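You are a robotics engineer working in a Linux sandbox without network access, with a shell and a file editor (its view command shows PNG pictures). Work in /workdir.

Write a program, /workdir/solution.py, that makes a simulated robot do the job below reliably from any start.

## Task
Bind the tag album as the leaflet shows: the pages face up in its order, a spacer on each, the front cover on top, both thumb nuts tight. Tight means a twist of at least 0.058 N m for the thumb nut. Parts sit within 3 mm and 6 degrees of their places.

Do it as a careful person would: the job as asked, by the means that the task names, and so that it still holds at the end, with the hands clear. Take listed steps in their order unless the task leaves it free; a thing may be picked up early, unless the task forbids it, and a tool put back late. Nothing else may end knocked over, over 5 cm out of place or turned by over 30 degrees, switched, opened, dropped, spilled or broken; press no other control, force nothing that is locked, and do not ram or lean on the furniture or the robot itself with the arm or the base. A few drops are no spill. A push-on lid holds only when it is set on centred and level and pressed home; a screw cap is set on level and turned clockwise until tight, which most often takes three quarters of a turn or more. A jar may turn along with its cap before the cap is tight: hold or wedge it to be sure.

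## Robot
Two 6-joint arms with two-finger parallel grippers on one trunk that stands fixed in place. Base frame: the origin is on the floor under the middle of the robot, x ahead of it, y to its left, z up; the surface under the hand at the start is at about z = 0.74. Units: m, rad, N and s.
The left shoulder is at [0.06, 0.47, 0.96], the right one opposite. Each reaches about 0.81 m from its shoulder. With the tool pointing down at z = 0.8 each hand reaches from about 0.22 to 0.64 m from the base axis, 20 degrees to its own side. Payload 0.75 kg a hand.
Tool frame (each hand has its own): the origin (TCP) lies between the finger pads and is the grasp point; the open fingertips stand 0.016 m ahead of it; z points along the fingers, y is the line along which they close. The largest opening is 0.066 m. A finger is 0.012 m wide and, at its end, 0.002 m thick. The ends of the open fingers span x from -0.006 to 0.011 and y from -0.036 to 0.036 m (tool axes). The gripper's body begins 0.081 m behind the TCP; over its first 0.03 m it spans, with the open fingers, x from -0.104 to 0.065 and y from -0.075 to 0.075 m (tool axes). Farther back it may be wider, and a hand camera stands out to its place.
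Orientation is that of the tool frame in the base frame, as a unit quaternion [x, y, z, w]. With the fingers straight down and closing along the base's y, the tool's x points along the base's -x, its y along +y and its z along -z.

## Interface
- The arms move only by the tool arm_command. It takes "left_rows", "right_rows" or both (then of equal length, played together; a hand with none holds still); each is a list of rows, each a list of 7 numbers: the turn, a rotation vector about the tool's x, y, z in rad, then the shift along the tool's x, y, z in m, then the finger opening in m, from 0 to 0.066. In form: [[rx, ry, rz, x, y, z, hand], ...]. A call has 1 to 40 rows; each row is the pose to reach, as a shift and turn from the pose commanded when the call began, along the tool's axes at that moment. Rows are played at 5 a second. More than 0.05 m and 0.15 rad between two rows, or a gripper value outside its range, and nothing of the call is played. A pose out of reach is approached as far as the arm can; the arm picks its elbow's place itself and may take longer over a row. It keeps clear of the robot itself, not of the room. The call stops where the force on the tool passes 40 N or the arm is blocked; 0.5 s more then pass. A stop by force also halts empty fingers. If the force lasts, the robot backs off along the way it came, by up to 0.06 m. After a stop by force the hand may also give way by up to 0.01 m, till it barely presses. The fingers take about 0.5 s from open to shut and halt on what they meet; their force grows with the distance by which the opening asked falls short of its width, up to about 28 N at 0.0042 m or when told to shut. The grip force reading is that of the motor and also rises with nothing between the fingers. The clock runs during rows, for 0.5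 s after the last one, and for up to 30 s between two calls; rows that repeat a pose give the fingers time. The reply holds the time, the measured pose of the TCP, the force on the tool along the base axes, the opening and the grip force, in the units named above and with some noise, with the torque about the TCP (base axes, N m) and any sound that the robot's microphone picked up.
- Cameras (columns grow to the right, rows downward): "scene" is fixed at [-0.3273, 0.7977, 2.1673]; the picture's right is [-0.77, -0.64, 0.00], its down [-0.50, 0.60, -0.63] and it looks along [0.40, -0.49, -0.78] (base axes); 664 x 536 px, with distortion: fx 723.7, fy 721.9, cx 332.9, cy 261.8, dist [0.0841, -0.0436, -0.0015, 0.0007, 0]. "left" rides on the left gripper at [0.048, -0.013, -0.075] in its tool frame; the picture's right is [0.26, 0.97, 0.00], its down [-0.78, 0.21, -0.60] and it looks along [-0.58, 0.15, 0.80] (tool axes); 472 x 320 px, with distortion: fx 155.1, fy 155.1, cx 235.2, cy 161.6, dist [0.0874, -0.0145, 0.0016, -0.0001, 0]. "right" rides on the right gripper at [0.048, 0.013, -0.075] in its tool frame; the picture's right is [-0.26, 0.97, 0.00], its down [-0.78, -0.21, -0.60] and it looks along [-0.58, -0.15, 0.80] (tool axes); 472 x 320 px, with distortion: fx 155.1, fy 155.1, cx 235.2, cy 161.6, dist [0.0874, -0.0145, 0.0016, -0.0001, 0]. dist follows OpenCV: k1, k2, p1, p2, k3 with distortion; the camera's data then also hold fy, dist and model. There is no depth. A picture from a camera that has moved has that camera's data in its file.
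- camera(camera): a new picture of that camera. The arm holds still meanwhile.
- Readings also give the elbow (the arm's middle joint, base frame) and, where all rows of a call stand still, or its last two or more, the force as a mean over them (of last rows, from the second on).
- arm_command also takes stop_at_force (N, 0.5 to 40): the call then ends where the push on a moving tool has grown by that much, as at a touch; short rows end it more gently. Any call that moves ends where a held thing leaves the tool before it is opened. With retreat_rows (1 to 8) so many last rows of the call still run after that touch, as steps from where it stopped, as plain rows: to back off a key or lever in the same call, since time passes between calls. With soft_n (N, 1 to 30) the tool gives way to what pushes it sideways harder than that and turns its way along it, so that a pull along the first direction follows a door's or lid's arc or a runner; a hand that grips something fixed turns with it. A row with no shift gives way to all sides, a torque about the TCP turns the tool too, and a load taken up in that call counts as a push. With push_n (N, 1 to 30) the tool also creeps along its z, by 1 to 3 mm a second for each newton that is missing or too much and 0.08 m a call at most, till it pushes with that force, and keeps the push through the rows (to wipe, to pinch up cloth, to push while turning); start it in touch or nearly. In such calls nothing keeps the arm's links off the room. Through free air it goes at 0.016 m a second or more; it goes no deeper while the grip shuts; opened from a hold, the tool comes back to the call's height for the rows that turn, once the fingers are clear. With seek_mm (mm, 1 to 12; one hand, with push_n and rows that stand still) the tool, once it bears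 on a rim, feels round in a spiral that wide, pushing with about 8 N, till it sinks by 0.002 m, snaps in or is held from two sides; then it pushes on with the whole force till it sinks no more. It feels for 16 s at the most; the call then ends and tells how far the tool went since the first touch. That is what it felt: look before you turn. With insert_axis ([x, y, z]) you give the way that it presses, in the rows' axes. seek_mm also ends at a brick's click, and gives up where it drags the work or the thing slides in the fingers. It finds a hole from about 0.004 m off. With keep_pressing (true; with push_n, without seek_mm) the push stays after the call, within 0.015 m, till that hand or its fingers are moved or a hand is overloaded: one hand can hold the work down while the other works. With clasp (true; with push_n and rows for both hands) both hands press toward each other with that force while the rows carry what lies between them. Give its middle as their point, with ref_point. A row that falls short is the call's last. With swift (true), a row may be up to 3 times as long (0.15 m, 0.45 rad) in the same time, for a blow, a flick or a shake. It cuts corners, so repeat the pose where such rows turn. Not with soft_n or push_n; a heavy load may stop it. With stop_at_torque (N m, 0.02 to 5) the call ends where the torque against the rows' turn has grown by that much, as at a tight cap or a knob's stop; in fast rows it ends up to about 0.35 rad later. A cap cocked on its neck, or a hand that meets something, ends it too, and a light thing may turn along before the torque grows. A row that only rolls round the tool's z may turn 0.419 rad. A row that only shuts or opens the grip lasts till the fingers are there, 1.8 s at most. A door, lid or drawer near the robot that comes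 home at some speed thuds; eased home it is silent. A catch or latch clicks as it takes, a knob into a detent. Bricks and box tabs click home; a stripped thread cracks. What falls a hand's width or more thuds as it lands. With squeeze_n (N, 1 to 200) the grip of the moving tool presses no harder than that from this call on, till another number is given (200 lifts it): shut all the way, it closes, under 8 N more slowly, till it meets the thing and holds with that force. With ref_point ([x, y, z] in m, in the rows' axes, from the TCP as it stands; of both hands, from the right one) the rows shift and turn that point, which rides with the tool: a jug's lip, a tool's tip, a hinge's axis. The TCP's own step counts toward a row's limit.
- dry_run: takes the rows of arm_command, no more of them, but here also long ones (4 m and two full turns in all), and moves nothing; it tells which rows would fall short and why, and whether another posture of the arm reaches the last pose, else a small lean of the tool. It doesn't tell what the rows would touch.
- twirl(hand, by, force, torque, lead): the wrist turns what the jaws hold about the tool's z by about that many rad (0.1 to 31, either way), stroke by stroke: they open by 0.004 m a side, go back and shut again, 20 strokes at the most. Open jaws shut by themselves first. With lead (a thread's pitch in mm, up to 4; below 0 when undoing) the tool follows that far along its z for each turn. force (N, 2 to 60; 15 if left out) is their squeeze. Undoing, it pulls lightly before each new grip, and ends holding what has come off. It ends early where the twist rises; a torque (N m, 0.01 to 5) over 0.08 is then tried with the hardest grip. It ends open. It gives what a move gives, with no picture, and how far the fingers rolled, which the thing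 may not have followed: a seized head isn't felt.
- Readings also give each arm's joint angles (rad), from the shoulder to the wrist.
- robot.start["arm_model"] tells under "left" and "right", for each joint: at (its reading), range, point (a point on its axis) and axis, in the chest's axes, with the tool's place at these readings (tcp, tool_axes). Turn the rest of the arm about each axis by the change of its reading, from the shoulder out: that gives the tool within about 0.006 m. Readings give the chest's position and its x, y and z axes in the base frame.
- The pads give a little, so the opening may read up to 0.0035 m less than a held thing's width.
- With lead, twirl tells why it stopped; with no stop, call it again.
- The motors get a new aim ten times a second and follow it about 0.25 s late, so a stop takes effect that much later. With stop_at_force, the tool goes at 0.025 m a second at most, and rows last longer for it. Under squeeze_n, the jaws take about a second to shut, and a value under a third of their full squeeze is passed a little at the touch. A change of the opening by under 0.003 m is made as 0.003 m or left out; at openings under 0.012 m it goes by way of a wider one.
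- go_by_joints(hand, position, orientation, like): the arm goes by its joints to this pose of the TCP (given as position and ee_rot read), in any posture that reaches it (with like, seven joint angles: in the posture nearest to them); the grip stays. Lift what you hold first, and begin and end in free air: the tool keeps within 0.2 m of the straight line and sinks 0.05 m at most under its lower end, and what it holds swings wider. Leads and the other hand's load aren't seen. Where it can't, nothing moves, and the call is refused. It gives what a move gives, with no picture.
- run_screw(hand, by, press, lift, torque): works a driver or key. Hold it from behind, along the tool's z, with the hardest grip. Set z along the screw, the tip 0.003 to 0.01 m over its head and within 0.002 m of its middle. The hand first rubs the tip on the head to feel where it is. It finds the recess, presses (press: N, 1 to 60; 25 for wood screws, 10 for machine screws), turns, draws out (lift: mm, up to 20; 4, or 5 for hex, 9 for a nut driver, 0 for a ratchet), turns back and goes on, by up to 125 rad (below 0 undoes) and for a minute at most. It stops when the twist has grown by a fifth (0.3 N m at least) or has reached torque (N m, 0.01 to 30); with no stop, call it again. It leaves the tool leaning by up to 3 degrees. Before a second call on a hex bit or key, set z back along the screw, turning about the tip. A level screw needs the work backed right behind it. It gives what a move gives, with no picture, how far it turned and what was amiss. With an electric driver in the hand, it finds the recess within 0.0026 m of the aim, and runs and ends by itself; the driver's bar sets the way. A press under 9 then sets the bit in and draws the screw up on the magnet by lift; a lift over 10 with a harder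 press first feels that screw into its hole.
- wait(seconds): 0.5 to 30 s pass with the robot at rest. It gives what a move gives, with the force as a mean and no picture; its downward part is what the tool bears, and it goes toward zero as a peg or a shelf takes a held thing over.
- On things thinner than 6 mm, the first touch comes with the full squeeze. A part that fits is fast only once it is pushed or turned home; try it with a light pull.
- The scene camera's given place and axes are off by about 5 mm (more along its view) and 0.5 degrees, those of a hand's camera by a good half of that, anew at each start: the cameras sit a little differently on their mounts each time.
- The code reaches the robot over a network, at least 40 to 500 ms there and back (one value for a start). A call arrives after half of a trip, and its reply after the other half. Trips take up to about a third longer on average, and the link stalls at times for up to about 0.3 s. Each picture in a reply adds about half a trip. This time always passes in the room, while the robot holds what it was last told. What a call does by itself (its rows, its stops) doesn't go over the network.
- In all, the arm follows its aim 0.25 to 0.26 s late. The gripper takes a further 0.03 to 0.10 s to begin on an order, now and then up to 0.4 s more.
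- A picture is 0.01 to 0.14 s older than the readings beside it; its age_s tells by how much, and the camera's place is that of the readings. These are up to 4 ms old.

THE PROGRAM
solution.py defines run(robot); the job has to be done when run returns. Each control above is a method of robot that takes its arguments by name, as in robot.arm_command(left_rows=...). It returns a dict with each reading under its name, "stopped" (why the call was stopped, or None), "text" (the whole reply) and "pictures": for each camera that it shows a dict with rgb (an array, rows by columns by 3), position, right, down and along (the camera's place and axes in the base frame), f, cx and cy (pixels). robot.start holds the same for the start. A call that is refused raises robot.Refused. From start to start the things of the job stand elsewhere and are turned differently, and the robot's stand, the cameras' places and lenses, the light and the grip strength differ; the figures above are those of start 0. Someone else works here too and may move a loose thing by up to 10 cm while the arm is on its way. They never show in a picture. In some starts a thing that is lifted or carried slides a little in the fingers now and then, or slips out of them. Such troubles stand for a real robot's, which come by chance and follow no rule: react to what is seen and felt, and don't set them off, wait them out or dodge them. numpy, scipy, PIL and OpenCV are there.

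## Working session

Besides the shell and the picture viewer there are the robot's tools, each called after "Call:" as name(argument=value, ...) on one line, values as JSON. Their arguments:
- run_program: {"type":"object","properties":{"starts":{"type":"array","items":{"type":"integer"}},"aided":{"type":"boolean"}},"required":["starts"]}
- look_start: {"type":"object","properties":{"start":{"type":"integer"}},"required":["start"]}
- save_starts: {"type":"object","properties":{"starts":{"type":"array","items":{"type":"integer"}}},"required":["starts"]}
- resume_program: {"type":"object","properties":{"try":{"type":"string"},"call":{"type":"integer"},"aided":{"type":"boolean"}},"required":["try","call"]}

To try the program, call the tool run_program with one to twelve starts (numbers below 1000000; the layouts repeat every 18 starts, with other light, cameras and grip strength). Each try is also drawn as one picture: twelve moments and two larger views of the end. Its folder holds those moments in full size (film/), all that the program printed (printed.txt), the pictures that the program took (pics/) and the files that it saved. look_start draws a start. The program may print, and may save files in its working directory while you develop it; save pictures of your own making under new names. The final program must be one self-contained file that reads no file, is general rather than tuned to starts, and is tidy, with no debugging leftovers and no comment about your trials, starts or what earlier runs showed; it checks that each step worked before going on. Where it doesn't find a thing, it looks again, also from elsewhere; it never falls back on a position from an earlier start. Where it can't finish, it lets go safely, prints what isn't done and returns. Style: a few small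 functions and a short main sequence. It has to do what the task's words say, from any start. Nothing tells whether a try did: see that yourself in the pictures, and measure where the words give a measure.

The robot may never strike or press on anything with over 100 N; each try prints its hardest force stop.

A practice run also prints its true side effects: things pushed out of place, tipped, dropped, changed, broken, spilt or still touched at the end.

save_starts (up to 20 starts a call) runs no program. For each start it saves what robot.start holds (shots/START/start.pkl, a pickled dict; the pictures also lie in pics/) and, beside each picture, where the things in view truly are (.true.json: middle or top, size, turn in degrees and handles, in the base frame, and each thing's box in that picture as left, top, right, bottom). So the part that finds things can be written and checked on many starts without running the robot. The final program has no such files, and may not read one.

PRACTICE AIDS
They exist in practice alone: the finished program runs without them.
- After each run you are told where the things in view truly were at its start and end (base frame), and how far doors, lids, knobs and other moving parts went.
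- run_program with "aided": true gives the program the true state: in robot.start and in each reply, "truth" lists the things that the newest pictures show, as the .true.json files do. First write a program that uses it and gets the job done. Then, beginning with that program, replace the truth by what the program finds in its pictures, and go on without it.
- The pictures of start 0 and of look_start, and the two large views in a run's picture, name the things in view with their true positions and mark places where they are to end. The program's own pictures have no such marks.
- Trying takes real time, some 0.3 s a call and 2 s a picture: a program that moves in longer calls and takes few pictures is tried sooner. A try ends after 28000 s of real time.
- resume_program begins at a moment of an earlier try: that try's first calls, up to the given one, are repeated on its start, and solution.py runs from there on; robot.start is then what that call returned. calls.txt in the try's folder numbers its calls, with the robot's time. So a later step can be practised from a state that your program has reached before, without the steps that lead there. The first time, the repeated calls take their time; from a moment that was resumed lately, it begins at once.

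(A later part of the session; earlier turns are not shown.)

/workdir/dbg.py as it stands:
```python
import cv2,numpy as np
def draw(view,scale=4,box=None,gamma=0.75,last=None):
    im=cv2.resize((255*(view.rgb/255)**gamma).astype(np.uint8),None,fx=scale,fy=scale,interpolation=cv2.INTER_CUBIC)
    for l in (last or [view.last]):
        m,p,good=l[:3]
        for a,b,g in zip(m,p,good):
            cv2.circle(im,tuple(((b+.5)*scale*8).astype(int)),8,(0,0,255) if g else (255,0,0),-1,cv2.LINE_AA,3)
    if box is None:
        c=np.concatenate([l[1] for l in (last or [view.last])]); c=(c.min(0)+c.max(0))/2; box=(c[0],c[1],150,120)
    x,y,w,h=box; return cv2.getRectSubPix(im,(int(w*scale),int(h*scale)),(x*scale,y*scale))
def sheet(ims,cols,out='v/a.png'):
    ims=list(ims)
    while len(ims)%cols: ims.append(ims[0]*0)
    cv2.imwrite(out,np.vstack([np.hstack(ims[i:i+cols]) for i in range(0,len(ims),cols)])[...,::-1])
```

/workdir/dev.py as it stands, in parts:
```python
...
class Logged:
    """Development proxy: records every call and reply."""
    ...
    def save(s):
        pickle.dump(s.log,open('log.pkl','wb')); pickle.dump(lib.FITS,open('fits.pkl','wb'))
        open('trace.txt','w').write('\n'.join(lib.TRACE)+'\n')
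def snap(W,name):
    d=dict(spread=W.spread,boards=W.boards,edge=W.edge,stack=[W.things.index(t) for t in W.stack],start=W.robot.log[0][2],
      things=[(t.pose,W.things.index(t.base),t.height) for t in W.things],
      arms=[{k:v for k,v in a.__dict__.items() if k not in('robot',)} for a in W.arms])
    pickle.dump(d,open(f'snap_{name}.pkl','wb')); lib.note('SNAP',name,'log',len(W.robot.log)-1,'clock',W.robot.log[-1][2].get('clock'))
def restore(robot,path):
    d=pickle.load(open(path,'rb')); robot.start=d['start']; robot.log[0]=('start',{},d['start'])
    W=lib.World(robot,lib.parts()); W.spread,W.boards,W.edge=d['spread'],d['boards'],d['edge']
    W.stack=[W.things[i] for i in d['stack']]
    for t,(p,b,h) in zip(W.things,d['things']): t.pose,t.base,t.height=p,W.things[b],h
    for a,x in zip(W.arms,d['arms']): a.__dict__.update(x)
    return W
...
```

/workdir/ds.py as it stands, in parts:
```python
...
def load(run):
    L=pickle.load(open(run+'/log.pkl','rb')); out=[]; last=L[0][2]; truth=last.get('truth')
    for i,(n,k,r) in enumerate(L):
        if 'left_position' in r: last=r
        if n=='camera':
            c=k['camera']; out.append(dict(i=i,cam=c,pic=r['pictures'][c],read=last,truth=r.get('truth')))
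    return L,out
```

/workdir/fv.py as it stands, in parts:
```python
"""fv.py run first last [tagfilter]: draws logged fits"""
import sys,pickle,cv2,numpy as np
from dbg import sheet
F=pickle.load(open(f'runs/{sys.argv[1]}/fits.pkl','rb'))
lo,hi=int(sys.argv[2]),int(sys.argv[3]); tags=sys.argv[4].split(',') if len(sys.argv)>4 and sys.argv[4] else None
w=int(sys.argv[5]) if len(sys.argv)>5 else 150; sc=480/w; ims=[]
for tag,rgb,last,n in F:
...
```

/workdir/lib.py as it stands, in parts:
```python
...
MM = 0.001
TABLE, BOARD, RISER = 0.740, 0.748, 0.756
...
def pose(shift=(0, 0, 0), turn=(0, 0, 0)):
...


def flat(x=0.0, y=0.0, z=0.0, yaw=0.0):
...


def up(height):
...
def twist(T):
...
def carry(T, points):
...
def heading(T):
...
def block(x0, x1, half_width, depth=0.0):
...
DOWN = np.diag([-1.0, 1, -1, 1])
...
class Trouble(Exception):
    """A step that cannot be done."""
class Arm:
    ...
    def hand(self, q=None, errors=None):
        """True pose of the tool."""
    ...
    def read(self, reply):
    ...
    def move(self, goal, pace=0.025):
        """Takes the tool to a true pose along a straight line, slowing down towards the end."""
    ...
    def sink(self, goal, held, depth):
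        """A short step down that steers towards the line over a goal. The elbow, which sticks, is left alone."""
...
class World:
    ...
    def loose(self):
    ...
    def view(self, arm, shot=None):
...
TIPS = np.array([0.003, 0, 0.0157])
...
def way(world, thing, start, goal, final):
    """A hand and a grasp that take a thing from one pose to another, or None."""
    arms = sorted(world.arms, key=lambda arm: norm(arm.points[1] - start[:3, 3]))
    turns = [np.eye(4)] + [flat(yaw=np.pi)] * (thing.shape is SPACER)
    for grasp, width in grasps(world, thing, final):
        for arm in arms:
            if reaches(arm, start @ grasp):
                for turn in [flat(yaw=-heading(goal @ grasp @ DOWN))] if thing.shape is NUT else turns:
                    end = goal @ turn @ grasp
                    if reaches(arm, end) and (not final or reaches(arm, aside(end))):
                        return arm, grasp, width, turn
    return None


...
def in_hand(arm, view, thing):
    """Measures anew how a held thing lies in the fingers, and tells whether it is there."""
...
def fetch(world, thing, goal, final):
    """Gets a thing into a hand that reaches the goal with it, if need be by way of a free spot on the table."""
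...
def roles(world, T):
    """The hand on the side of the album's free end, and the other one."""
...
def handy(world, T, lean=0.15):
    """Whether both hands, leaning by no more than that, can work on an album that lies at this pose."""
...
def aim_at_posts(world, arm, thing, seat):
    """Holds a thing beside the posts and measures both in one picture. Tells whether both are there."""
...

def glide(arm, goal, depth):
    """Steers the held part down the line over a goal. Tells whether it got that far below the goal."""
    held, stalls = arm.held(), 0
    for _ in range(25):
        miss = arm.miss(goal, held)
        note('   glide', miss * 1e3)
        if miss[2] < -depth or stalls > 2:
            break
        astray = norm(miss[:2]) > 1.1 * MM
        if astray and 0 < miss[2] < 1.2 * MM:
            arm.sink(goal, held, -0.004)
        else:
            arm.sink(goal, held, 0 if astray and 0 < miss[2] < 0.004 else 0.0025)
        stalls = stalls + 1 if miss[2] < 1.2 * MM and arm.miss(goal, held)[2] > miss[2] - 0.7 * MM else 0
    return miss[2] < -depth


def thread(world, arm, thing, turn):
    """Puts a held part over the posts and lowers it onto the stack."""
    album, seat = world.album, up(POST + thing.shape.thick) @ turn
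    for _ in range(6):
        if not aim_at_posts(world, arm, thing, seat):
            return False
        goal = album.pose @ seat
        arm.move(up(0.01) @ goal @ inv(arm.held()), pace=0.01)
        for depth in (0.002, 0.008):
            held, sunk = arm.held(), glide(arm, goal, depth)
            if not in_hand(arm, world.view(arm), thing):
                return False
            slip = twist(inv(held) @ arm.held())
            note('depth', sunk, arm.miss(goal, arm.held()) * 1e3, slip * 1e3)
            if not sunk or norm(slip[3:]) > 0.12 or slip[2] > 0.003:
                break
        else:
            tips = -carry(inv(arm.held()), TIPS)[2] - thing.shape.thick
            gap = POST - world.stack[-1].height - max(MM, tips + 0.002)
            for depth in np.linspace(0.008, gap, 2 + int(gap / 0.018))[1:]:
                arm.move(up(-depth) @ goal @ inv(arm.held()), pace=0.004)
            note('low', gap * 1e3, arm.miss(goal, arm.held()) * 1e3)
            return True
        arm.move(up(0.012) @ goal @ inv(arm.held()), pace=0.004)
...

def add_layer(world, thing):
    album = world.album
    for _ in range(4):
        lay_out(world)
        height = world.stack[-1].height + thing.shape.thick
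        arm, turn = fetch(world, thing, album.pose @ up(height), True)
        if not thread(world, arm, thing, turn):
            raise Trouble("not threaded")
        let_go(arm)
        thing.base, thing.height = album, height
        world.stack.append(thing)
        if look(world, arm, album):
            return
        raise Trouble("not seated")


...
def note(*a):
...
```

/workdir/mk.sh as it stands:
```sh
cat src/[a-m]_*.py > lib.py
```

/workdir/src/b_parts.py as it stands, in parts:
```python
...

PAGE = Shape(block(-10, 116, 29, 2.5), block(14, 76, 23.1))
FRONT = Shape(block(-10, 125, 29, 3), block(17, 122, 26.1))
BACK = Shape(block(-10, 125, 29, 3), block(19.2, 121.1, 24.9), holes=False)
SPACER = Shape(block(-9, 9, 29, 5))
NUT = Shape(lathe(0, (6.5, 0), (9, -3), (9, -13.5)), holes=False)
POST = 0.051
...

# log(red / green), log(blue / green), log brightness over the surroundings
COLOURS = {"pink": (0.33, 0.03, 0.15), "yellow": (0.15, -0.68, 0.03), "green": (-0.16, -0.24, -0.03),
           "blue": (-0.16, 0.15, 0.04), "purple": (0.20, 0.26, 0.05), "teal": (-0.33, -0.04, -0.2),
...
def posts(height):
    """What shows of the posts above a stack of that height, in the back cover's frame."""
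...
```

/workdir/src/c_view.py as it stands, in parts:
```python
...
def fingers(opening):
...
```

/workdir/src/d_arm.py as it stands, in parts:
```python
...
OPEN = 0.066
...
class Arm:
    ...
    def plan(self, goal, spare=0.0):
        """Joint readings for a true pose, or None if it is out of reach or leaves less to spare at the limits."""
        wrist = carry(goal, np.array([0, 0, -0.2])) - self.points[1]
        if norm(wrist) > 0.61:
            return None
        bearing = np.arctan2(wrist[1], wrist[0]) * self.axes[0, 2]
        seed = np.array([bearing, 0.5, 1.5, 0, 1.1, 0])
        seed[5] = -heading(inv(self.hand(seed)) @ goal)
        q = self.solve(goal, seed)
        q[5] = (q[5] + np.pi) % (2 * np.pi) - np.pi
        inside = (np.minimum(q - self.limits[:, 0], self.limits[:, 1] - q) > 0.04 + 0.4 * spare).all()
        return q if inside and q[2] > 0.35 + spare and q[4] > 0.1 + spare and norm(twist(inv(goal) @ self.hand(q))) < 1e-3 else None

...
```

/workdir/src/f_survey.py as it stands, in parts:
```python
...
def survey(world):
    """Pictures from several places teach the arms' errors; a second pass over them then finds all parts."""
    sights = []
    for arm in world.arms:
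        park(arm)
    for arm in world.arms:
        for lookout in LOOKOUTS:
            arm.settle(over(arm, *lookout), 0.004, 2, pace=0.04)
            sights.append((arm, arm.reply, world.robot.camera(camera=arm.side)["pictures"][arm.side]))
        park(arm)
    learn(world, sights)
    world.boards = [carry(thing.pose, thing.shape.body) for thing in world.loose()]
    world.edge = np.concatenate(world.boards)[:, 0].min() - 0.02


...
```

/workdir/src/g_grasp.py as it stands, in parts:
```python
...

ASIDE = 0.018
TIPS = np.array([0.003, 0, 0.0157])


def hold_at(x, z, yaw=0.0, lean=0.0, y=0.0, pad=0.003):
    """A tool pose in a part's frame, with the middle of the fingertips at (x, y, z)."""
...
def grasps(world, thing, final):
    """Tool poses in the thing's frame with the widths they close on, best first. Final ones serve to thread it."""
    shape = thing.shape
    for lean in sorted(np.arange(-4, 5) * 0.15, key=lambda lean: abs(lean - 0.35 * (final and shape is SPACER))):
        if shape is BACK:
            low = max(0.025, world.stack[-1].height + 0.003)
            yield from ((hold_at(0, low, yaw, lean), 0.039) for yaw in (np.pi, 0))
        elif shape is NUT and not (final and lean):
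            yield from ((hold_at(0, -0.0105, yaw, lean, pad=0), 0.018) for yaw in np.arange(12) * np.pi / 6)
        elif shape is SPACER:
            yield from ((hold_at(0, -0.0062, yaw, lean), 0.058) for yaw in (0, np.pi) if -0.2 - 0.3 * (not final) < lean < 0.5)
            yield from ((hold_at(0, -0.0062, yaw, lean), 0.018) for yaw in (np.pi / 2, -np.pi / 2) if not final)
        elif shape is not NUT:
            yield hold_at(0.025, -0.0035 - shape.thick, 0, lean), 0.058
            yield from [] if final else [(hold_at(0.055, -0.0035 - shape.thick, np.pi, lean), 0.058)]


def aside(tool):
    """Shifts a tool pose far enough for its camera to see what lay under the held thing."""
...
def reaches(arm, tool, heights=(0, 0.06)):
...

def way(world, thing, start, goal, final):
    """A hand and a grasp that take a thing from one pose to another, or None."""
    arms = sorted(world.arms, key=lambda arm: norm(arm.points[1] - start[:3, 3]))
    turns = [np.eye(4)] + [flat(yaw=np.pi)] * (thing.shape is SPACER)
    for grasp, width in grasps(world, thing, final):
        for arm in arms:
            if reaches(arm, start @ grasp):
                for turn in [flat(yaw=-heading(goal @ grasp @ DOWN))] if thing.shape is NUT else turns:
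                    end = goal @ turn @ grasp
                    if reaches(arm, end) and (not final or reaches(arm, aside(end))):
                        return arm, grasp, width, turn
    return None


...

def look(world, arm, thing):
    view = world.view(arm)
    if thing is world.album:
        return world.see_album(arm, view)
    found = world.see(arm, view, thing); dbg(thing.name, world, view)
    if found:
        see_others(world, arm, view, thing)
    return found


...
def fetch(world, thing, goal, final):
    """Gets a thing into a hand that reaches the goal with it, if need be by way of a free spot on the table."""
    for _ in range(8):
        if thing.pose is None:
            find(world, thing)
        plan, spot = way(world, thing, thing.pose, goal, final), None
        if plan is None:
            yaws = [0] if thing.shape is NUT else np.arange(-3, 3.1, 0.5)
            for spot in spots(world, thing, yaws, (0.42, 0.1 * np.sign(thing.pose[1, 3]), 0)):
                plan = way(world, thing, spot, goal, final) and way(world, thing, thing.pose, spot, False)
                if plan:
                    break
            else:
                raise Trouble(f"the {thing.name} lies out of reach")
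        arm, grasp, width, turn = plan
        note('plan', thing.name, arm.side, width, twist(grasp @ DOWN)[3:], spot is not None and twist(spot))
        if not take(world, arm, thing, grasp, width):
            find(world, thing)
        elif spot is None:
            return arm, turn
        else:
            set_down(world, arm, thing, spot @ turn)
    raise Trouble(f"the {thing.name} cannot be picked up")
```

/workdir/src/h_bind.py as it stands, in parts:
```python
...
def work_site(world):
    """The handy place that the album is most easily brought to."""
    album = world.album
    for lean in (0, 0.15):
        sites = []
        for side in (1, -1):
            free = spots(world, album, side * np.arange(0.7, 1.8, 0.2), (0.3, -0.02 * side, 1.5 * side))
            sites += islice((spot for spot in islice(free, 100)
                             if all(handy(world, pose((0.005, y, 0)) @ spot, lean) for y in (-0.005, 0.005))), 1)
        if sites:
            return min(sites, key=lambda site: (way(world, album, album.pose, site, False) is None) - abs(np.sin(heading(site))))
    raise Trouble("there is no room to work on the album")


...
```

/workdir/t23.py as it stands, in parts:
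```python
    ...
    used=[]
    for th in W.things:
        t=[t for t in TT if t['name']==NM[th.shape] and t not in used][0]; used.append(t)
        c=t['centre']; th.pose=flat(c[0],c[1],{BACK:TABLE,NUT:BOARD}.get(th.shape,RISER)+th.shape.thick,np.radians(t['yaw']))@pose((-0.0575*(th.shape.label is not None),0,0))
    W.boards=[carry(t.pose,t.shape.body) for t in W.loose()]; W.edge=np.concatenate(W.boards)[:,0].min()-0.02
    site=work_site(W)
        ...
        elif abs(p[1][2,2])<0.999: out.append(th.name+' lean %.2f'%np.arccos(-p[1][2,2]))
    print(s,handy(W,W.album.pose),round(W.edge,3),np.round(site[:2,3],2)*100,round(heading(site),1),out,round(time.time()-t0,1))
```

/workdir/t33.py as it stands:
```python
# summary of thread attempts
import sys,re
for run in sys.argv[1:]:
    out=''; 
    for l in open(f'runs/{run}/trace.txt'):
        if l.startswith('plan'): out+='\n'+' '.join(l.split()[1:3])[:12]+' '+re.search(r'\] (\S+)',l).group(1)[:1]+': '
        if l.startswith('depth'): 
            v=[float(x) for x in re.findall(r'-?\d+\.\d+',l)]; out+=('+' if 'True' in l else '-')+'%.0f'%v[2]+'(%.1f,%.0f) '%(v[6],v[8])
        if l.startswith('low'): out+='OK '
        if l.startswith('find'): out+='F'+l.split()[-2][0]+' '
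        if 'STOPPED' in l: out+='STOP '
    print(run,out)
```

View /workdir/v/a.png

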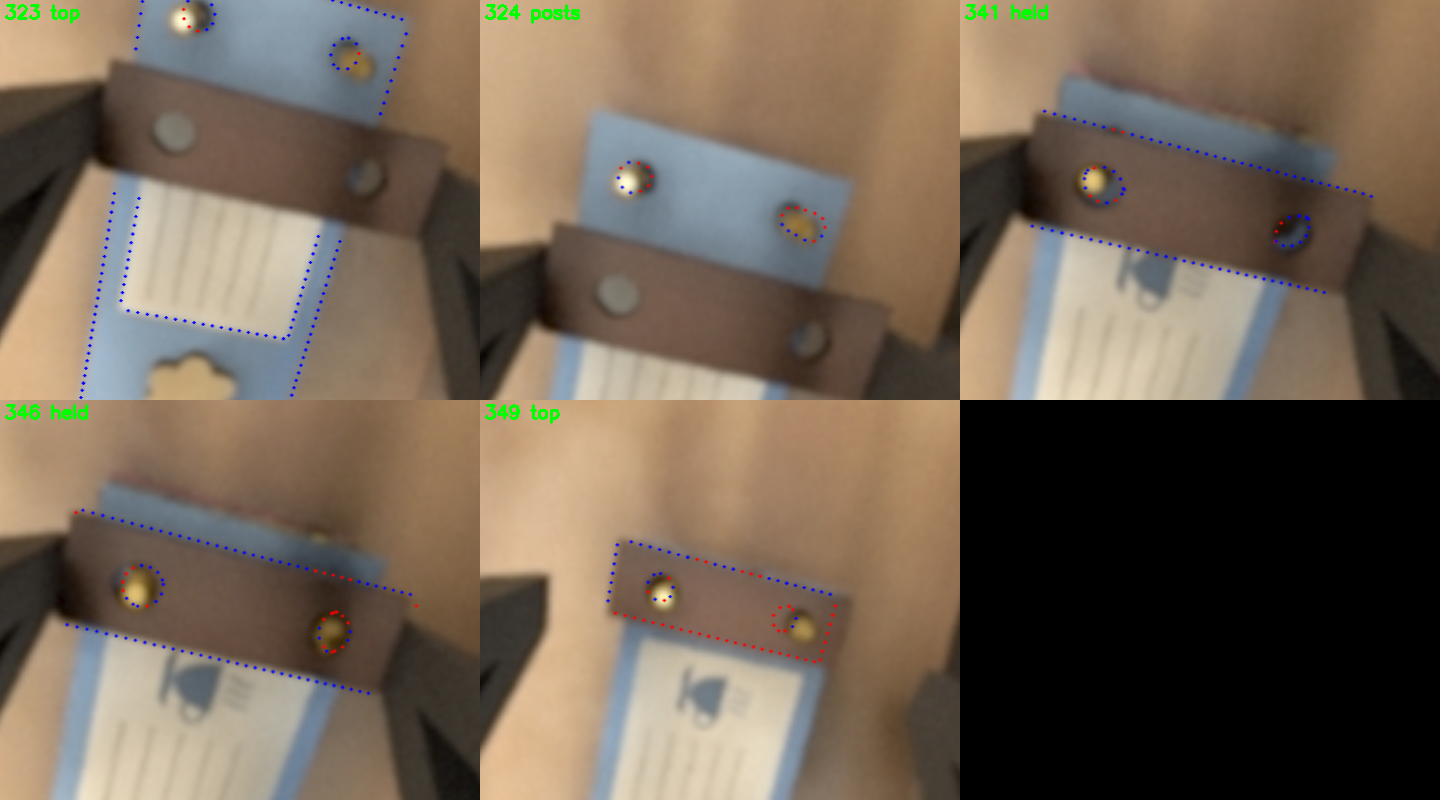

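```bash
cd /workdir && python3 - <<'E'
import pickle,numpy as np
L=pickle.load(open('runs/021_start3/log.pkl','rb'))
for i in range(len(L)-16,len(L)):
    n,k,r=L[i]
    T=[t for t in r.get('truth') or [] if abs(t['centre'][1])<0.1 and t['name'] in('spine spacer','back cover')]
    print(i,n,r.get('left_position'),r.get('left_wrist_force'),[(t['name'][:5],t['centre'],t['yaw'],t['tilt'],t['size']) for t in T if t['centre'][2]>0.765] if n=='camera' else '')
E
ls runs/021_start3/film; python3 -c "
import cv2
im=cv2.imread('/workdir/runs/021_start3/film.png'); print(im.shape); cv2.imwrite('/workdir/v/a.png',im[600:])"
```

```text
393 arm_command [0.2991, -0.0197, 0.8081] [-2.4, 2.8, 2.0] 
394 arm_command [0.2982, -0.0179, 0.8099] [2.2, -2.5, -5.5] 
395 arm_command [0.2999, -0.0187, 0.8088] [-1.4, 2.5, 2.6] 
396 arm_command [0.2994, -0.0188, 0.8126] [3.2, -5.0, -4.6] 
397 arm_command [0.299, -0.0186, 0.8121] [1.1, -2.0, 2.1] 
398 arm_command [0.2989, -0.0185, 0.8093] [-1.4, -0.2, 3.0] 
399 arm_command [0.2985, -0.0168, 0.8044] [-4.4, 7.6, 1.7] 
400 camera None None [('back ', [0.304, 0.035, 0.767], 86.0, 0, [0.135, 0.058, 0.054]), ('spine', [0.299, -0.021, 0.792], -94.0, 7, [0.018, 0.058, 0.005])]
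401 arm_command [0.2977, -0.0176, 0.8016] [-2.5, 4.3, 2.6] 
402 arm_command [0.2994, -0.0175, 0.7994] [-2.6, 5.6, 3.1] 
403 camera None None [('back ', [0.303, 0.035, 0.767], 86.0, 0, [0.135, 0.058, 0.054]), ('spine', [0.3, -0.022, 0.788], -94.0, 7, [0.018, 0.058, 0.005])]
404 arm_command [0.299, -0.0208, 0.7946] [5.2, -9.6, -3.1] 
405 arm_command [0.2996, -0.0216, 0.7937] [-3.6, 4.8, 14.8] 
406 arm_command [0.2992, -0.022, 0.7939] [1.3, -3.2, -0.1] 
407 arm_command [0.2993, -0.0163, 0.8395] [-0.5, 0.0, -5.0] 
408 camera None None [('back ', [0.304, 0.029, 0.767], 86.0, 0, [0.135, 0.058, 0.054]), ('spine', [0.302, -0.029, 0.784], -94.0, 1, [0.018, 0.058, 0.005])]
00_0s.png
01_28s.png
02_56s.png
03_118s.png
04_157s.png
05_197s.png
06_244s.png
07_306s.png
08_380s.png
09_529s.png
10_652s.png
11_776s.png
(1000, 1280, 3)
```

View /workdir/v/a.png

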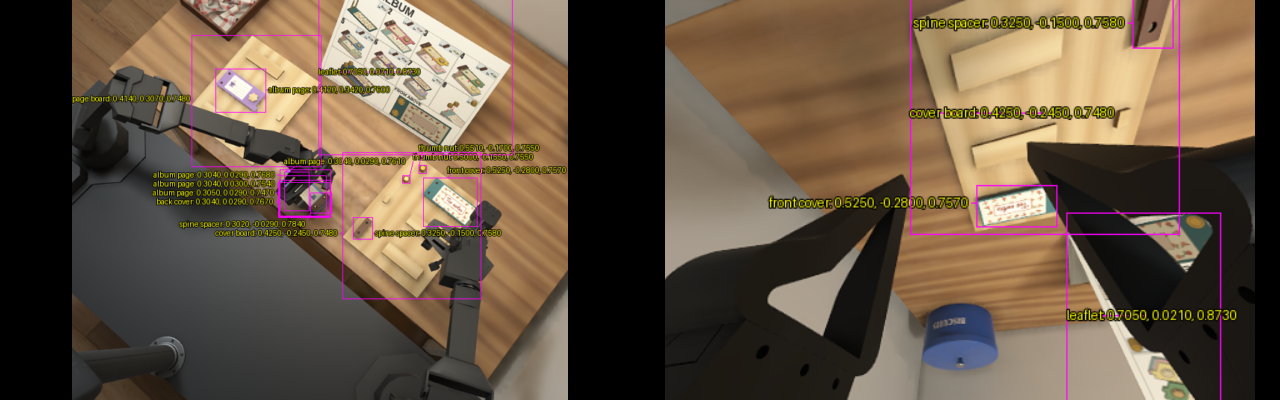

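```bash
cd /workdir && cat > t34.py <<'E'
import pickle,numpy as np,sys
for run in sys.argv[1:]:
    L=pickle.load(open(f'runs/{run}/log.pkl','rb')); out=''; last=0
    for i,(n,k,r) in enumerate(L):
        if n!='camera': continue
        T=[t for t in r.get('truth') or [] if t['name']=='spine spacer' and t['centre'][2]>0.782]
        if T:
            out+=('\n%d:'%i if i-last>25 else '')+' %d/%d'%(round((T[0]['centre'][2]-0.7965)*1e3),T[0]['tilt']); last=i
    print(run,out)
E
python3 t34.py 020_start3 021_start3 021_start6; grep -h "^low" runs/021_start*/trace.txt | sed 's/, /,/g' | tr '\n' ' '
```

```text
020_start3 
101: 16/1 10/2 0/4 0/4 7/7 11/5 0/4 0/4 10/5 0/4 0/5 10/6 -1/4 -1/5 8/7 5/6 8/5 -1/4 9/8 -2/6 -8/6
272: 16/2 11/2 -1/4 -11/4
345: 16/2 11/2 0/1 8/6 0/5 0/5 11/6 -3/5 4/8 13/5 -1/4 -12/4 7/10 0/7 -1/8 11/7 -1/8
021_start3 
99: 16/1 9/2 -2/2 8/8 -5/2 -9/2
186: 16/1 9/4 -2/3 7/7 -5/6 -11/6
271: 18/2 8/1 -5/9 8/1 -4/4 7/10 -4/5 9/13 -5/6 -9/6
380: 16/1 10/3 -4/7 -8/7 -12/1
021_start6 
103: 16/1 8/3 -4/4 -9/5
187: 16/1 10/3 -2/6 -11/6
259: 16/1 10/4 -5/1 -10/1
333: 16/1 10/2 -3/3 -11/2
411: 17/0 12/0 -1/0 8/3 -5/1 5/15 -7/9
low 44.4 [1.4,-1.7,-42.1,1.2] low 46.69 [-0.9,0.0,-47.7,-7.2] low 37.71 [-0.2,-0.8,-36.5,-2.3] low 39.46 [1.2,-0.0,-38.0,-4.5] low 30.68 [-0.6,0.3,-31.7,-1.8] low 30.27 [-0.8,-1.1,-30.9,8.3] low 21.63 [-0.0,-0.6,-21.7,-3.7] low 22.06 [1.8,-5.6,-9.7,0.4] low 45.68 [0.4,0.4,-45.6,-0.5] low 44.22 [1.0,0.1,-42.9,-0.9] low 37.23 [0.5,1.5,-36.3,-1.5] low 37.65 [-0.1,-1.2,-38.2,4.7] low 30.05 [2.1,0.1,-29.3,-3.7] low 31.74 [-1.5,-0.0,-31.8,3.7] low 22.85 [0.6,-0.2,-22.2,0.9] low 23.16 [-0.6,-0.2,-22.4,2.2] low 14.76 [-1.9,1.9,-17.4,-2.7] low 12.21 [1.4,-0.3,-10.0,4.1] low 9.15 [-0.2,-1.2,-11.7,1.4] 
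```

```bash
cd /workdir && python3 - <<'E'
p='src/b_parts.py'; s=open(p).read()
s=s.replace("block(-10, 116, 29, 2.5)","block(-10, 116, 29, 2.25)")
open(p,'w').write(s)
p='src/h_bind.py'; s=open(p).read()
a=s.index('def glide'); b=s.index('def add_layer')
s=s[:a]+'''def glide(arm, goal, depth):
    """Steers the held part down the line over a goal, until it is that far below the goal or goes no deeper."""
    held, stalls = arm.held(), 0
    for _ in range(25):
        miss = arm.miss(goal, held)
        note('   glide', miss * 1e3)
        if miss[2] < -depth or stalls > 2:
            return
        if norm(miss[:2]) > 1.1 * MM and 0 < miss[2] < 0.004:
            arm.sink(goal, held, -0.004 * (miss[2] < 1.2 * MM))
        else:
            arm.sink(goal, held, 0.0025)
        stalls = stalls + 1 if miss[2] < 1.2 * MM and arm.miss(goal, held)[2] > miss[2] - 0.7 * MM else 0


def lower(world, arm, thing, goal):
    """Takes a held part from above the posts' tips down to the stack. Tells whether it got there."""
    top, doubt = world.stack[-1], 0.0025 if thing.shape is SPACER else 0.0012
    tips = -carry(inv(arm.held()), TIPS)[2] - thing.shape.thick
    gap = POST - top.height - max(0.5 * MM, tips + 0.002 - SPACER.thick * (top.shape is SPACER))
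    arm.move(up(0.01) @ goal @ inv(arm.held()), pace=0.01)
    for depth in (0.003, 0.008, min(gap, 0.017)):
        held = arm.held()
        glide(arm, goal, depth)
        if not in_hand(arm, world.view(arm), thing):
            return False
        note('depth', depth * 1e3, arm.miss(goal, arm.held()) * 1e3, twist(inv(held) @ arm.held()) * 1e3)
        if arm.miss(goal, arm.held())[2] > doubt - depth or norm(twist(inv(held) @ arm.held())[3:]) > 0.4:
            return False
    for depth in np.linspace(depth, gap, 1 + int(np.ceil((gap - depth) / 0.016)))[1:]:
        arm.move(up(-depth) @ goal @ inv(arm.held()), pace=0.004)
    note('low', gap * 1e3, arm.miss(goal, arm.held()) * 1e3)
    return arm.miss(goal, arm.held())[2] < 0.005 - gap


def thread(world, arm, thing, turn):
    """Puts a held part over the posts and lowers it onto the stack."""
    seat = up(POST + thing.shape.thick) @ turn
    for _ in range(8):
        if not aim_at_posts(world, arm, thing, seat):
            return False
        goal = world.album.pose @ seat
        if lower(world, arm, thing, goal):
            return True
        arm.move(up(0.012 - arm.miss(goal, arm.held())[2]) @ arm.hand(), pace=0.004)
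    return False


'''+s[b:]
open(p,'w').write(s)
p='src/g_grasp.py'; s=open(p).read()
s=s.replace('''    arms = sorted(world.arms, key=lambda arm: norm(arm.points[1] - start[:3, 3]))
''','''    arms = sorted(world.arms, key=lambda arm: norm(arm.points[1] - start[:3, 3]))
    if final and thing.shape is NUT:
        arms = roles(world, goal)[1:]
''')
s=s.replace("[flat(yaw=-heading(goal @ grasp @ DOWN))] if thing.shape is NUT","[flat(yaw=-heading(grasp @ DOWN))] if thing.shape is NUT")
open(p,'w').write(s)
E
sed -i "s/out+=('+' if 'True' in l else '-')+'%.0f'%v\[2\]+'(%.1f,%.0f) '%(v\[6\],v\[8\])/out+='%.0f'%v[3]+'(%.1f,%.0f) '%(v[7],v[9])/" t33.py
sh mk.sh; cat > solution.py <<'E'
import sys
sys.path.insert(0,'/workdir')
from dev import *
from lib import *
def nuts(robot):
    T=robot.log[-1][2].get('truth') or []
    note('  TRUTH',[(t['name'][:5],t['centre'],t['yaw'],t['tilt']) for t in T if t['name'] in('thumb nut','back cover')])
def run(robot):
    robot=Logged(robot)
    try:
        W=restore(robot,'/workdir/runs/021_start6/snap_10.pkl'); h=0
        for t in W.stack[1:]: h+=t.shape.thick; t.height=h
        nut=W.things[12]; seat=pose((0,0.017,POST+NUT.thick))
        arm,turn=fetch(W,nut,W.album.pose@seat,True); nuts(robot)
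        note(aim_at_posts(W,arm,nut,seat@turn)); nuts(robot); snap(W,'aimed'); note('held',twist(arm.held())*1e3)
        goal=W.album.pose@seat@turn
        arm.move(up(0.01) @ goal @ inv(arm.held()), pace=0.01)
        glide(arm,goal,0.012); in_hand(arm,W.view(arm),nut); nuts(robot); snap(W,'set')
    except Exception: print(traceback.format_exc()[-600:])
    finally: robot.save()
E
```

```text
(no output)
```

Call:
resume_program(try="021_start6", call=500, aided=true)

```text
start 6: the program ran to its end; ended at 967 s after 0 calls; force stops 0; side effects: none; picture: runs/022_start6/film.png
truly, at the start (base frame, m): back cover middle [0.512, -0.055, 0.767], turned -58.0 degrees; album page middle [0.6, 0.259, 0.76], turned -86.0 degrees; spine spacer middle [0.409, 0.116, 0.758], turned -86.0 degrees; album page middle [0.375, -0.377, 0.76], turned -89.0 degrees; spine spacer middle [0.509, 0.123, 0.758], turned -86.0 degrees; album page middle [0.4, 0.245, 0.76], turned -86.0 degrees; spine spacer middle [0.608, 0.129, 0.758], turned -86.0 degrees; album page middle [0.475, -0.376, 0.76], turned -89.0 degrees; spine spacer middle [0.373, -0.247, 0.758], turned -89.0 degrees; album page middle [0.5, 0.252, 0.76], turned -86.0 degrees; spine spacer middle [0.473, -0.246, 0.758], turned -89.0 degrees; front cover middle [0.575, -0.375, 0.757], turned -89.0 degrees; thumb nut middle [0.548, -0.251, 0.755], turned 91.0 degrees; thumb nut middle [0.607, -0.27, 0.755], turned -147.0 degrees; cover board middle [0.474, -0.341, 0.748], turned -89.0 degrees; page board middle [0.502, 0.217, 0.748], turned -86.0 degrees
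truly, at the end (base frame, m): back cover middle [0.375, -0.04, 0.767], turned -84.0 degrees; album page middle [0.376, -0.04, 0.746], turned -84.0 degrees; spine spacer middle [0.37, 0.017, 0.748], turned -84.0 degrees; album page middle [0.375, -0.04, 0.754], turned -84.0 degrees; spine spacer middle [0.369, 0.015, 0.77], turned -84.0 degrees; album page middle [0.377, -0.041, 0.761], turned -83.0 degrees; spine spacer middle [0.37, 0.016, 0.777], turned 96.0 degrees; album page middle [0.376, -0.041, 0.768], turned -84.0 degrees; spine spacer middle [0.369, 0.017, 0.762], turned 96.0 degrees; album page middle [0.375, -0.04, 0.775], turned -84.0 degrees; spine spacer middle [0.369, 0.016, 0.755], turned 97.0 degrees; front cover middle [0.375, -0.042, 0.781], turned -84.0 degrees; page board middle [0.502, 0.217, 0.748], turned -86.0 degrees; cover board middle [0.474, -0.341, 0.748], turned -89.0 degrees; tea towel middle [0.676, 0.467, 0.761], its own corners [[0.557, 0.538, 0.747], [0.557, 0.382, 0.759], [0.793, 0.396, 0.747], [0.793, 0.537, 0.747]], 32% lying open; linen tray middle [0.675, 0.465, 0.76], turned -90.0 degrees
Traceback (most recent call last):
  File "solution.py", line 14, in run
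    arm,turn=fetch(W,nut,W.album.pose@seat,True); nuts(robot)
             ~~~~~^^^^^^^^^^^^^^^^^^^^^^^^^^^^^^
  File "/workdir/lib.py", line 841, in fetch
    raise Trouble(f"the {thing.name} lies out of reach")
lib.Trouble: the thumb nut lies out of reach
```

```bash
cd /workdir && python3 - <<'E'
p='src/g_grasp.py'; s=open(p).read()
a=s.index('def way('); b=s.index('def look(')
s=s[:a]+'''def obstacles(world, thing):
    """The corners of all things but this one, the album taken as high as its posts."""
    bodies = [carry(other.pose, other.shape.body) for other in world.loose() if other is not thing]
    if thing is not world.album and world.album.pose is not None:
        bodies.append(carry(world.album.pose @ up(POST), BACK.body))
    return bodies


def apart(points, bodies, gap):
    """Whether points stay that far from all bodies in plan, or that far above them."""
    return all((np.maximum((np.c_[points[:, :2], np.ones(len(points))] @ ConvexHull(body[:, :2]).equations.T).max(1),
                           points[:, 2] - body[:, 2].max()) > gap).all() for body in bodies)


def way(world, thing, start, goal, final):
    """A hand and a grasp that take a thing from one pose to another, or None."""
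    arms, bodies = sorted(world.arms, key=lambda arm: norm(arm.points[1] - start[:3, 3])), obstacles(world, thing)
    if final and thing.shape is NUT:
        arms = roles(world, goal)[1:]
    for grasp, width in grasps(world, thing, final):
        hand = np.concatenate([PALM, *fingers(min(OPEN, width + 0.02))])
        for arm in arms:
            if not (reaches(arm, start @ grasp) and apart(carry(start @ grasp, hand), bodies, 0.003)):
                continue
            turns = [0, np.pi][:1 + (thing.shape is SPACER)]
            if thing.shape is NUT:
                turns = np.arange(1 if final else 12) * np.pi / 6 - heading(grasp @ DOWN)
            for turn in turns:
                end = goal @ flat(yaw=turn) @ grasp
                if reaches(arm, end) and (reaches(arm, aside(end)) if final else apart(carry(end, hand), bodies, 0.006)):
                    return arm, grasp, width, flat(yaw=turn)
    return None


def spots(world, thing, yaws, near):
    """Free places for a thing on the table between the boards, the nearest first."""
    bodies, corners = world.boards + obstacles(world, thing), thing.shape.body
    outline = np.linspace(corners, np.roll(corners, len(corners) // 2, 0), 5).reshape(-1, 3)
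    grid = product(np.arange(0.22, 0.56, 0.01), np.arange(-0.2, 0.2, 0.01), yaws)
    for x, y, yaw in sorted(grid, key=lambda place: norm(np.subtract(place, near) * (1, 1, 0.05))):
        spot = flat(x, y, TABLE + thing.shape.thick, yaw)
        own = carry(spot, outline)
        if own[:, 0].min() > world.edge and apart(own * (1, 1, 0), bodies, 0.036):
            yield spot


'''+s[b:]
open(p,'w').write(s)
p='src/b_parts.py'; s=open(p).read()
s=s.replace('''
# log(red''','''PALM = np.array(list(product(np.linspace(-104, 65, 9), np.linspace(-75, 75, 7), [-75]))) * MM

# log(red''')
open(p,'w').write(s)
p='src/f_survey.py'; s=open(p).read()
s=s.replace('''    world.boards = [carry(thing.pose, thing.shape.body) for thing in world.loose()]
    world.edge = np.concatenate(world.boards)[:, 0].min() - 0.02
''','''    corners = np.concatenate([carry(thing.pose, thing.shape.body) for thing in world.loose()])
    world.boards = [corners[side * corners[:, 1] > 0] for side in (1, -1)]
    world.edge = corners[:, 0].min() - 0.02
''')
open(p,'w').write(s)
p='src/d_arm.py'; s=open(p).read()
s=s.replace("if norm(wrist) > 0.61:","if norm(wrist) > 0.612 - 0.06 * spare:")
open(p,'w').write(s)
p='t23.py'; s=open(p).read()
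s=s.replace("W.boards=[carry(t.pose,t.shape.body) for t in W.loose()]; W.edge=np.concatenate(W.boards)[:,0].min()-0.02","C=np.concatenate([carry(t.pose,t.shape.body) for t in W.loose()]); W.boards=[C[C[:,1]>0],C[C[:,1]<0]]; W.edge=C[:,0].min()-0.02")
a=s.index("    for th in W.things:\n        p=way"); b=s.index("    print(s,")
s=s[:a]+'''    was=handy(W,W.album.pose)
    for th in [W.album]+W.loose():
        goal=site if th is W.album else site@pose((0,0.017*(th.shape is NUT)*(1 if th is W.things[12] else -1),0.02+0.04*(th.shape is NUT))); fin=th is not W.album
        p=way(W,th,th.pose,goal,fin); L=lambda p:'%s%.2f'%(p[0].side[0],np.arccos(-p[1][2,2]))
        if p is None:
            for spot in spots(W,th,[0] if th.shape is NUT else np.arange(-3,3.1,0.5),(0.42,0.1*np.sign(th.pose[1,3]),0)):
                p2=way(W,th,spot,goal,fin); p=p2 and way(W,th,th.pose,spot,False)
                if p: out.append(th.name[:4]+' via %d,%d '%tuple(spot[:2,3]*100)+L(p)+L(p2)); break
            else: out.append(th.name+' FAIL')
        elif th is W.album: out.append(L(p))
        th.pose=site if th is W.album else None
'''+s[b:].replace("handy(W,W.album.pose)","was")
open('t23.py','w').write(s)
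E
sh mk.sh; python3 t23.py
```

```text
0 False 0.31 [34.  2.] -1.5 ['l0.30', 'thum via 42,2 r0.15l0.00', 'thum via 42,2 r0.15l0.00'] 2.0
1 False 0.255 [30. -2.] 1.5 ['l0.00', 'thum via 42,-7 r0.15r0.00'] 0.9
2 False 0.27 [30. -2.] 1.5 ['l0.00'] 0.7
3 False 0.26 [30. -2.] 1.5 ['l0.00'] 0.7
4 True 0.239 [30. -2.] 1.5 ['l0.00'] 0.7
5 False 0.326 [36. -2.] 1.5 ['r0.00', 'spac via 45,10 l0.30l0.30', 'thum via 42,-9 r0.15r0.00'] 5.4
6 False 0.324 [36.  2.] -1.5 ['l0.30', 'spac via 44,4 l0.45l0.30', 'thum via 44,3 r0.30l0.00', 'thum via 44,3 r0.30l0.00'] 7.6
7 False 0.273 [31. -2.] 1.5 ['l0.00', 'thum via 42,-7 r0.15r0.00'] 0.9
8 False 0.326 [36.  2.] -1.5 ['l0.15', 'thum via 44,3 r0.30l0.00', 'thum via 44,3 r0.30l0.00'] 6.1
9 False 0.244 [29. -6.] 1.5 ['r0.15'] 0.8
10 False 0.326 [36. -2.] 1.5 ['back cover FAIL', 'thum via 42,-8 r0.15r0.00', 'thum via 42,-8 r0.30r0.00'] 111.6
11 False 0.231 [30. -2.] 1.5 ['l0.00'] 0.7
12 False 0.281 [32. -2.] 1.5 ['l0.00', 'thum via 42,-7 r0.30r0.00'] 0.8
13 False 0.274 [31. -2.] 1.5 ['back cover FAIL'] 263.9
14 False 0.277 [31. -2.] 1.5 ['l0.00', 'thum via 41,-8 r0.15r0.00'] 0.8
15 False 0.326 [36. -2.] 1.5 ['r0.00', 'spac via 45,8 l0.15l0.30', 'thum via 42,-9 r0.15r0.00'] 5.3
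16 False 0.322 [36. -2.] 1.5 ['r0.30', 'thum via 42,-7 r0.15r0.00', 'thum via 42,-7 r0.30r0.00'] 4.5
17 False 0.254 [30. -2.] 1.5 ['r0.00'] 0.8
```

```bash
cd /workdir && python3 - <<'E'
p='src/g_grasp.py'; s=open(p).read()
s=s.replace('''            low = max(0.025, world.stack[-1].height + 0.003)
            yield from ((hold_at(0, low, yaw, lean), 0.039) for yaw in (np.pi, 0))
''','''            low = max(0.027, world.stack[-1].height + 0.003)
            yield from ((hold_at(0, low, yaw, lean), 0.039) for yaw in (np.pi, 0))
            yield from ((hold_at(0, low, yaw, lean, y), 0.005) for yaw in AROUND for y in (-0.017, 0.017))
''')
s=s.replace("for yaw in np.arange(12) * np.pi / 6)","for yaw in AROUND)")
s=s.replace("ASIDE = 0.018\n","ASIDE = 0.018\nAROUND = np.arange(12) * np.pi / 6\n")
a=s.index('def way('); b=s.index('def spots(')
s=s[:a]+'''def room_for(tool, width, bodies):
    return apart(carry(tool, np.concatenate([PALM, *fingers(min(OPEN, width + 0.02))])), bodies, 0.003)


def holds(world, thing, start, final):
    """The hands, grasps and widths with which a thing can be taken up from a pose."""
    arms, bodies = sorted(world.arms, key=lambda arm: norm(arm.points[1] - start[:3, 3])), obstacles(world, thing)
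    for grasp, width in grasps(world, thing, final):
        for arm in roles(world, world.album.pose)[1:] if final and thing.shape is NUT else arms:
            if reaches(arm, start @ grasp) and room_for(start @ grasp, width, bodies):
                yield arm, grasp, width


def way(world, thing, options, goal, final):
    """The first of these holds that brings a thing to a goal, with the turn by which it may end otherwise."""
    for arm, grasp, width in options:
        turns = [0, np.pi][:1 + (thing.shape is SPACER)]
        for turn in AROUND[:1 if final else None] - heading(grasp @ DOWN) if thing.shape is NUT else turns:
            end = goal @ flat(yaw=turn) @ grasp
            if reaches(arm, end) and (reaches(arm, aside(end)) if final else room_for(end, width, obstacles(world, thing))):
                return arm, grasp, width, flat(yaw=turn)
    return None


def route(world, thing, goal, final):
    """A way to the goal, or else a way to a free spot on the table from which there is one, and that spot."""
    direct = way(world, thing, holds(world, thing, thing.pose, final), goal, final)
    if direct:
        return *direct, None
    options = list(holds(world, thing, thing.pose, False))
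    yaws = [0] if thing.shape is NUT else AROUND + heading(thing.pose) % AROUND[1] - np.pi
    for spot in islice(spots(world, thing, yaws, (0.42, 0.1 * np.sign(thing.pose[1, 3]), 0)), 500 * bool(options)):
        first = way(world, thing, options, spot, False)
        if first and way(world, thing, holds(world, thing, spot, final), goal, final):
            return *first, spot
    raise Trouble(f"the {thing.name} lies out of reach")


'''+s[b:]
a=s.index('        plan, spot = way('); b=s.index("        note('plan'")
s=s[:a]+'''        arm, grasp, width, turn, spot = route(world, thing, goal, final)
'''+s[b:]
open(p,'w').write(s)
p='src/h_bind.py'; s=open(p).read()
s=s.replace('''            return min(sites, key=lambda site: (way(world, album, album.pose, site, False) is None) - abs(np.sin(heading(site))))
''','''            return max(sites, key=lambda site: abs(np.sin(heading(site))) + 0.1 * (heading(site) > 0))
''')
open(p,'w').write(s)
p='t23.py'; s=open(p).read()
a=s.index("        p=way(W,th"); b=s.index("        th.pose=site if")
s=s[:a]+'''        L=lambda p:'%s%.2f/%d'%(p[0].side[0],np.arccos(-p[1][2,2]),p[2]*1e3)
        try:
            p=route(W,th,goal,fin)
            if p[4] is not None: th.pose=p[4]; out.append(th.name[:4]+' via %d,%d '%tuple(p[4][:2,3]*100)+L(p)+' '+L(route(W,th,goal,fin)))
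            elif th is W.album: out.append(L(p))
        except Trouble: out.append(th.name+' FAIL')
'''+s[b:]
open('t23.py','w').write(s)
E
sh mk.sh; python3 t23.py
```

```text
0 False 0.31 [34. -2.] 1.5 ['back via 42,9 l0.15/5 l0.00/39', 'thum via 42,-9 r0.15/18 r0.00/18'] 2.7
1 False 0.255 [30. -2.] 1.5 ['l0.00/39', 'thum via 42,-7 r0.15/18 r0.00/18'] 1.5
2 False 0.27 [30. -2.] 1.5 ['l0.00/39'] 0.7
3 False 0.26 [30. -2.] 1.5 ['l0.00/39'] 0.7
4 True 0.239 [30. -2.] 1.5 ['l0.00/39'] 0.7
5 False 0.326 [36. -2.] 1.5 ['r0.00/39', 'spac via 45,10 l0.30/18 l0.30/58', 'thum via 42,-9 r0.15/18 r0.00/18'] 5.4
6 False 0.324 [36.  2.] -1.5 ['r0.15/5', 'spac via 44,4 l0.45/18 l0.30/58', 'thum via 44,3 r0.30/18 l0.00/18', 'thum via 44,3 r0.30/18 l0.00/18'] 71.9
7 False 0.273 [31. -2.] 1.5 ['l0.00/39', 'thum via 42,-7 r0.15/18 r0.00/18'] 1.4
8 False 0.326 [36. -3.] 1.5 ['back via 42,7 l0.15/5 l0.00/39', 'thum via 42,-9 r0.15/18 r0.00/18'] 6.7
9 False 0.244 [29. -6.] 1.5 ['r0.00/5'] 0.7
10 False 0.326 [36. -2.] 1.5 ['l0.00/5', 'thum via 42,-8 r0.15/18 r0.00/18', 'thum via 42,-8 r0.30/18 r0.00/18'] 5.1
11 False 0.231 [30. -2.] 1.5 ['l0.00/39'] 0.7
12 False 0.281 [32. -2.] 1.5 ['l0.00/39', 'thum via 42,-7 r0.30/18 r0.00/18'] 1.0
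13 False 0.274 [31. -2.] 1.5 ['r0.30/5'] 0.7
14 False 0.277 [31. -2.] 1.5 ['l0.00/39', 'thum via 41,-8 r0.15/18 r0.00/18'] 1.2
15 False 0.326 [36. -2.] 1.5 ['r0.00/39', 'spac via 45,8 l0.15/18 l0.30/58', 'thum via 42,-9 r0.15/18 r0.00/18'] 5.7
16 False 0.322 [36. -2.] 1.5 ['l0.15/5', 'thum via 42,-7 r0.15/18 r0.00/18', 'thum via 42,-7 r0.30/18 r0.00/18'] 5.4
17 False 0.254 [30. -2.] 1.5 ['r0.00/39'] 0.7
```

Call:
resume_program(try="021_start6", call=500, aided=true)

```text
start 6: the program ran to its end; ended at 1110 s after 57 calls; force stops 0; side effects: album nut0 is still touched; picture: runs/023_start6/film.png
truly, at the start (base frame, m): back cover middle [0.512, -0.055, 0.767], turned -58.0 degrees; album page middle [0.6, 0.259, 0.76], turned -86.0 degrees; spine spacer middle [0.409, 0.116, 0.758], turned -86.0 degrees; album page middle [0.375, -0.377, 0.76], turned -89.0 degrees; spine spacer middle [0.509, 0.123, 0.758], turned -86.0 degrees; album page middle [0.4, 0.245, 0.76], turned -86.0 degrees; spine spacer middle [0.608, 0.129, 0.758], turned -86.0 degrees; album page middle [0.475, -0.376, 0.76], turned -89.0 degrees; spine spacer middle [0.373, -0.247, 0.758], turned -89.0 degrees; album page middle [0.5, 0.252, 0.76], turned -86.0 degrees; spine spacer middle [0.473, -0.246, 0.758], turned -89.0 degrees; front cover middle [0.575, -0.375, 0.757], turned -89.0 degrees; thumb nut middle [0.548, -0.251, 0.755], turned 91.0 degrees; thumb nut middle [0.607, -0.27, 0.755], turned -147.0 degrees; cover board middle [0.474, -0.341, 0.748], turned -89.0 degrees; page board middle [0.502, 0.217, 0.748], turned -86.0 degrees
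truly, at the end (base frame, m): back cover middle [0.377, -0.044, 0.767], turned -83.0 degrees; album page middle [0.378, -0.044, 0.746], turned -83.0 degrees; spine spacer middle [0.37, 0.013, 0.748], turned -83.0 degrees; album page middle [0.376, -0.044, 0.754], turned -83.0 degrees; spine spacer middle [0.369, 0.011, 0.77], turned -83.0 degrees; album page middle [0.378, -0.045, 0.761], turned -82.0 degrees; spine spacer middle [0.37, 0.012, 0.777], turned 98.0 degrees; album page middle [0.378, -0.045, 0.768], turned -83.0 degrees; spine spacer middle [0.369, 0.013, 0.762], turned 97.0 degrees; album page middle [0.376, -0.044, 0.775], turned -83.0 degrees; spine spacer middle [0.369, 0.012, 0.755], turned 98.0 degrees; front cover middle [0.377, -0.045, 0.781], turned -83.0 degrees; thumb nut middle [0.387, 0.014, 0.794], turned 20.0 degrees; thumb nut middle [0.607, -0.27, 0.755], turned -147.0 degrees; cover board middle [0.474, -0.341, 0.748], turned -89.0 degrees; page board middle [0.502, 0.217, 0.748], turned -86.0 degrees
```

```bash
cd /workdir && R=$(ls runs | tail -1); ./tv.sh $R 0 99 all;  python3 fv.py $R 0 999 nut,held,posts 110 16
```

```text
1 plan thumb nut right 0.02 [0.0,-0.3,0.0] [0.45,0.04,0.75,0.0,0.0,0.0]
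2   see thumb nut [1.0,0.8] 1.0 [-0.7,-1.3,0.3,-0.5,0.4,6.6]
3   see thumb nut [1.0,0.7] 1.0 [-0.3,-0.1,0.1,0.2,-0.0,3.6]
4   see thumb nut [1.0,0.7] 0.86 [0.3,-0.3,-0.1,0.5,-0.4,17.1]
5   see thumb nut [1.0,0.7] 0.84 [0.5,-0.1,-0.2,-0.0,-0.2,15.1]
6 take thumb nut right [0.6,0.6,-1.3,7.7,1.2,22.3]
7 width 16.8
8 in hand thumb nut 1.0 [0.6,0.0,-1.0,-0.3,-7.5,-0.2]
9 in hand thumb nut 0.87 [-0.4,0.2,0.4,0.7,-10.1,0.4]
10 plan thumb nut left 0.02 [0.0,0.0,0.0] False
11   see thumb nut [1.0,0.9] 0.84 [0.4,-0.4,0.1,-0.1,0.2,-17.6]
12   see thumb nut [1.0,0.9] 0.87 [-0.6,-0.1,0.4,-0.4,-0.0,-28.8]
13   see thumb nut [1.0,0.8] 0.68 [0.2,0.2,0.2,-0.2,0.1,-48.1]
14   see thumb nut [1.0,0.8] 0.68 [-0.6,0.0,-0.2,-0.0,-0.1,-22.0]
15 take thumb nut left [-0.0,0.8,-0.8,-3.1,0.1,-21.9]
16 width 16.8
17 in hand thumb nut 1.0 [1.4,0.8,-3.2,6.1,-17.0,0.1]
18   TRUTH [('back ',[0.375,-0.04,0.767],-84.0,0),('thumb',[0.446,0.035,0.801],155.0,0)]
19 in hand thumb nut 0.87 [-0.3,0.4,1.8,2.3,6.6,0.2]
20   see top [0.3,0.5] 0.83 [1.8,1.8,2.0,-7.5,19.3,8.2]
21   see posts [0.3,0.5] 0.48 [-0.2,-0.4,-0.1,0.3,-0.4,-5.3]
22 album moved [1.4,1.2,0.0,-0.0,0.0,-1.1]
23 True
24   TRUTH [('back ',[0.375,-0.04,0.767],-84.0,0),('thumb',[0.389,0.0,0.814],18.0,1)]
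25 SNAP aimed log 44 clock None
26 held [-1.5,0.4,7.4,-33.6,3131.7,-12.4]
   g  -1.6,-1.1,10.3 -0.8,0.8,7.0 -0.7,2.2,2.4 0.5,1.2,1.4 0.2,0.0,0.8 1.1,-1.6,-1.0 -0.3,0.2,-3.8 -0.7,0.6,-6.2 -0.9,1.0,-8.3 -0.7,0.8,-8.4 1.0,-2.9,-8.9 1.1,-3.0,-9.4
39 in hand thumb nut 0.93 [-0.6,-0.3,1.9,-2.6,4.6,-0.2]
40   TRUTH [('back ',[0.377,-0.044,0.767],-83.0,0),('thumb',[0.387,0.014,0.794],20.0,0)]
41 SNAP set log 57 clock None
42 
14
```

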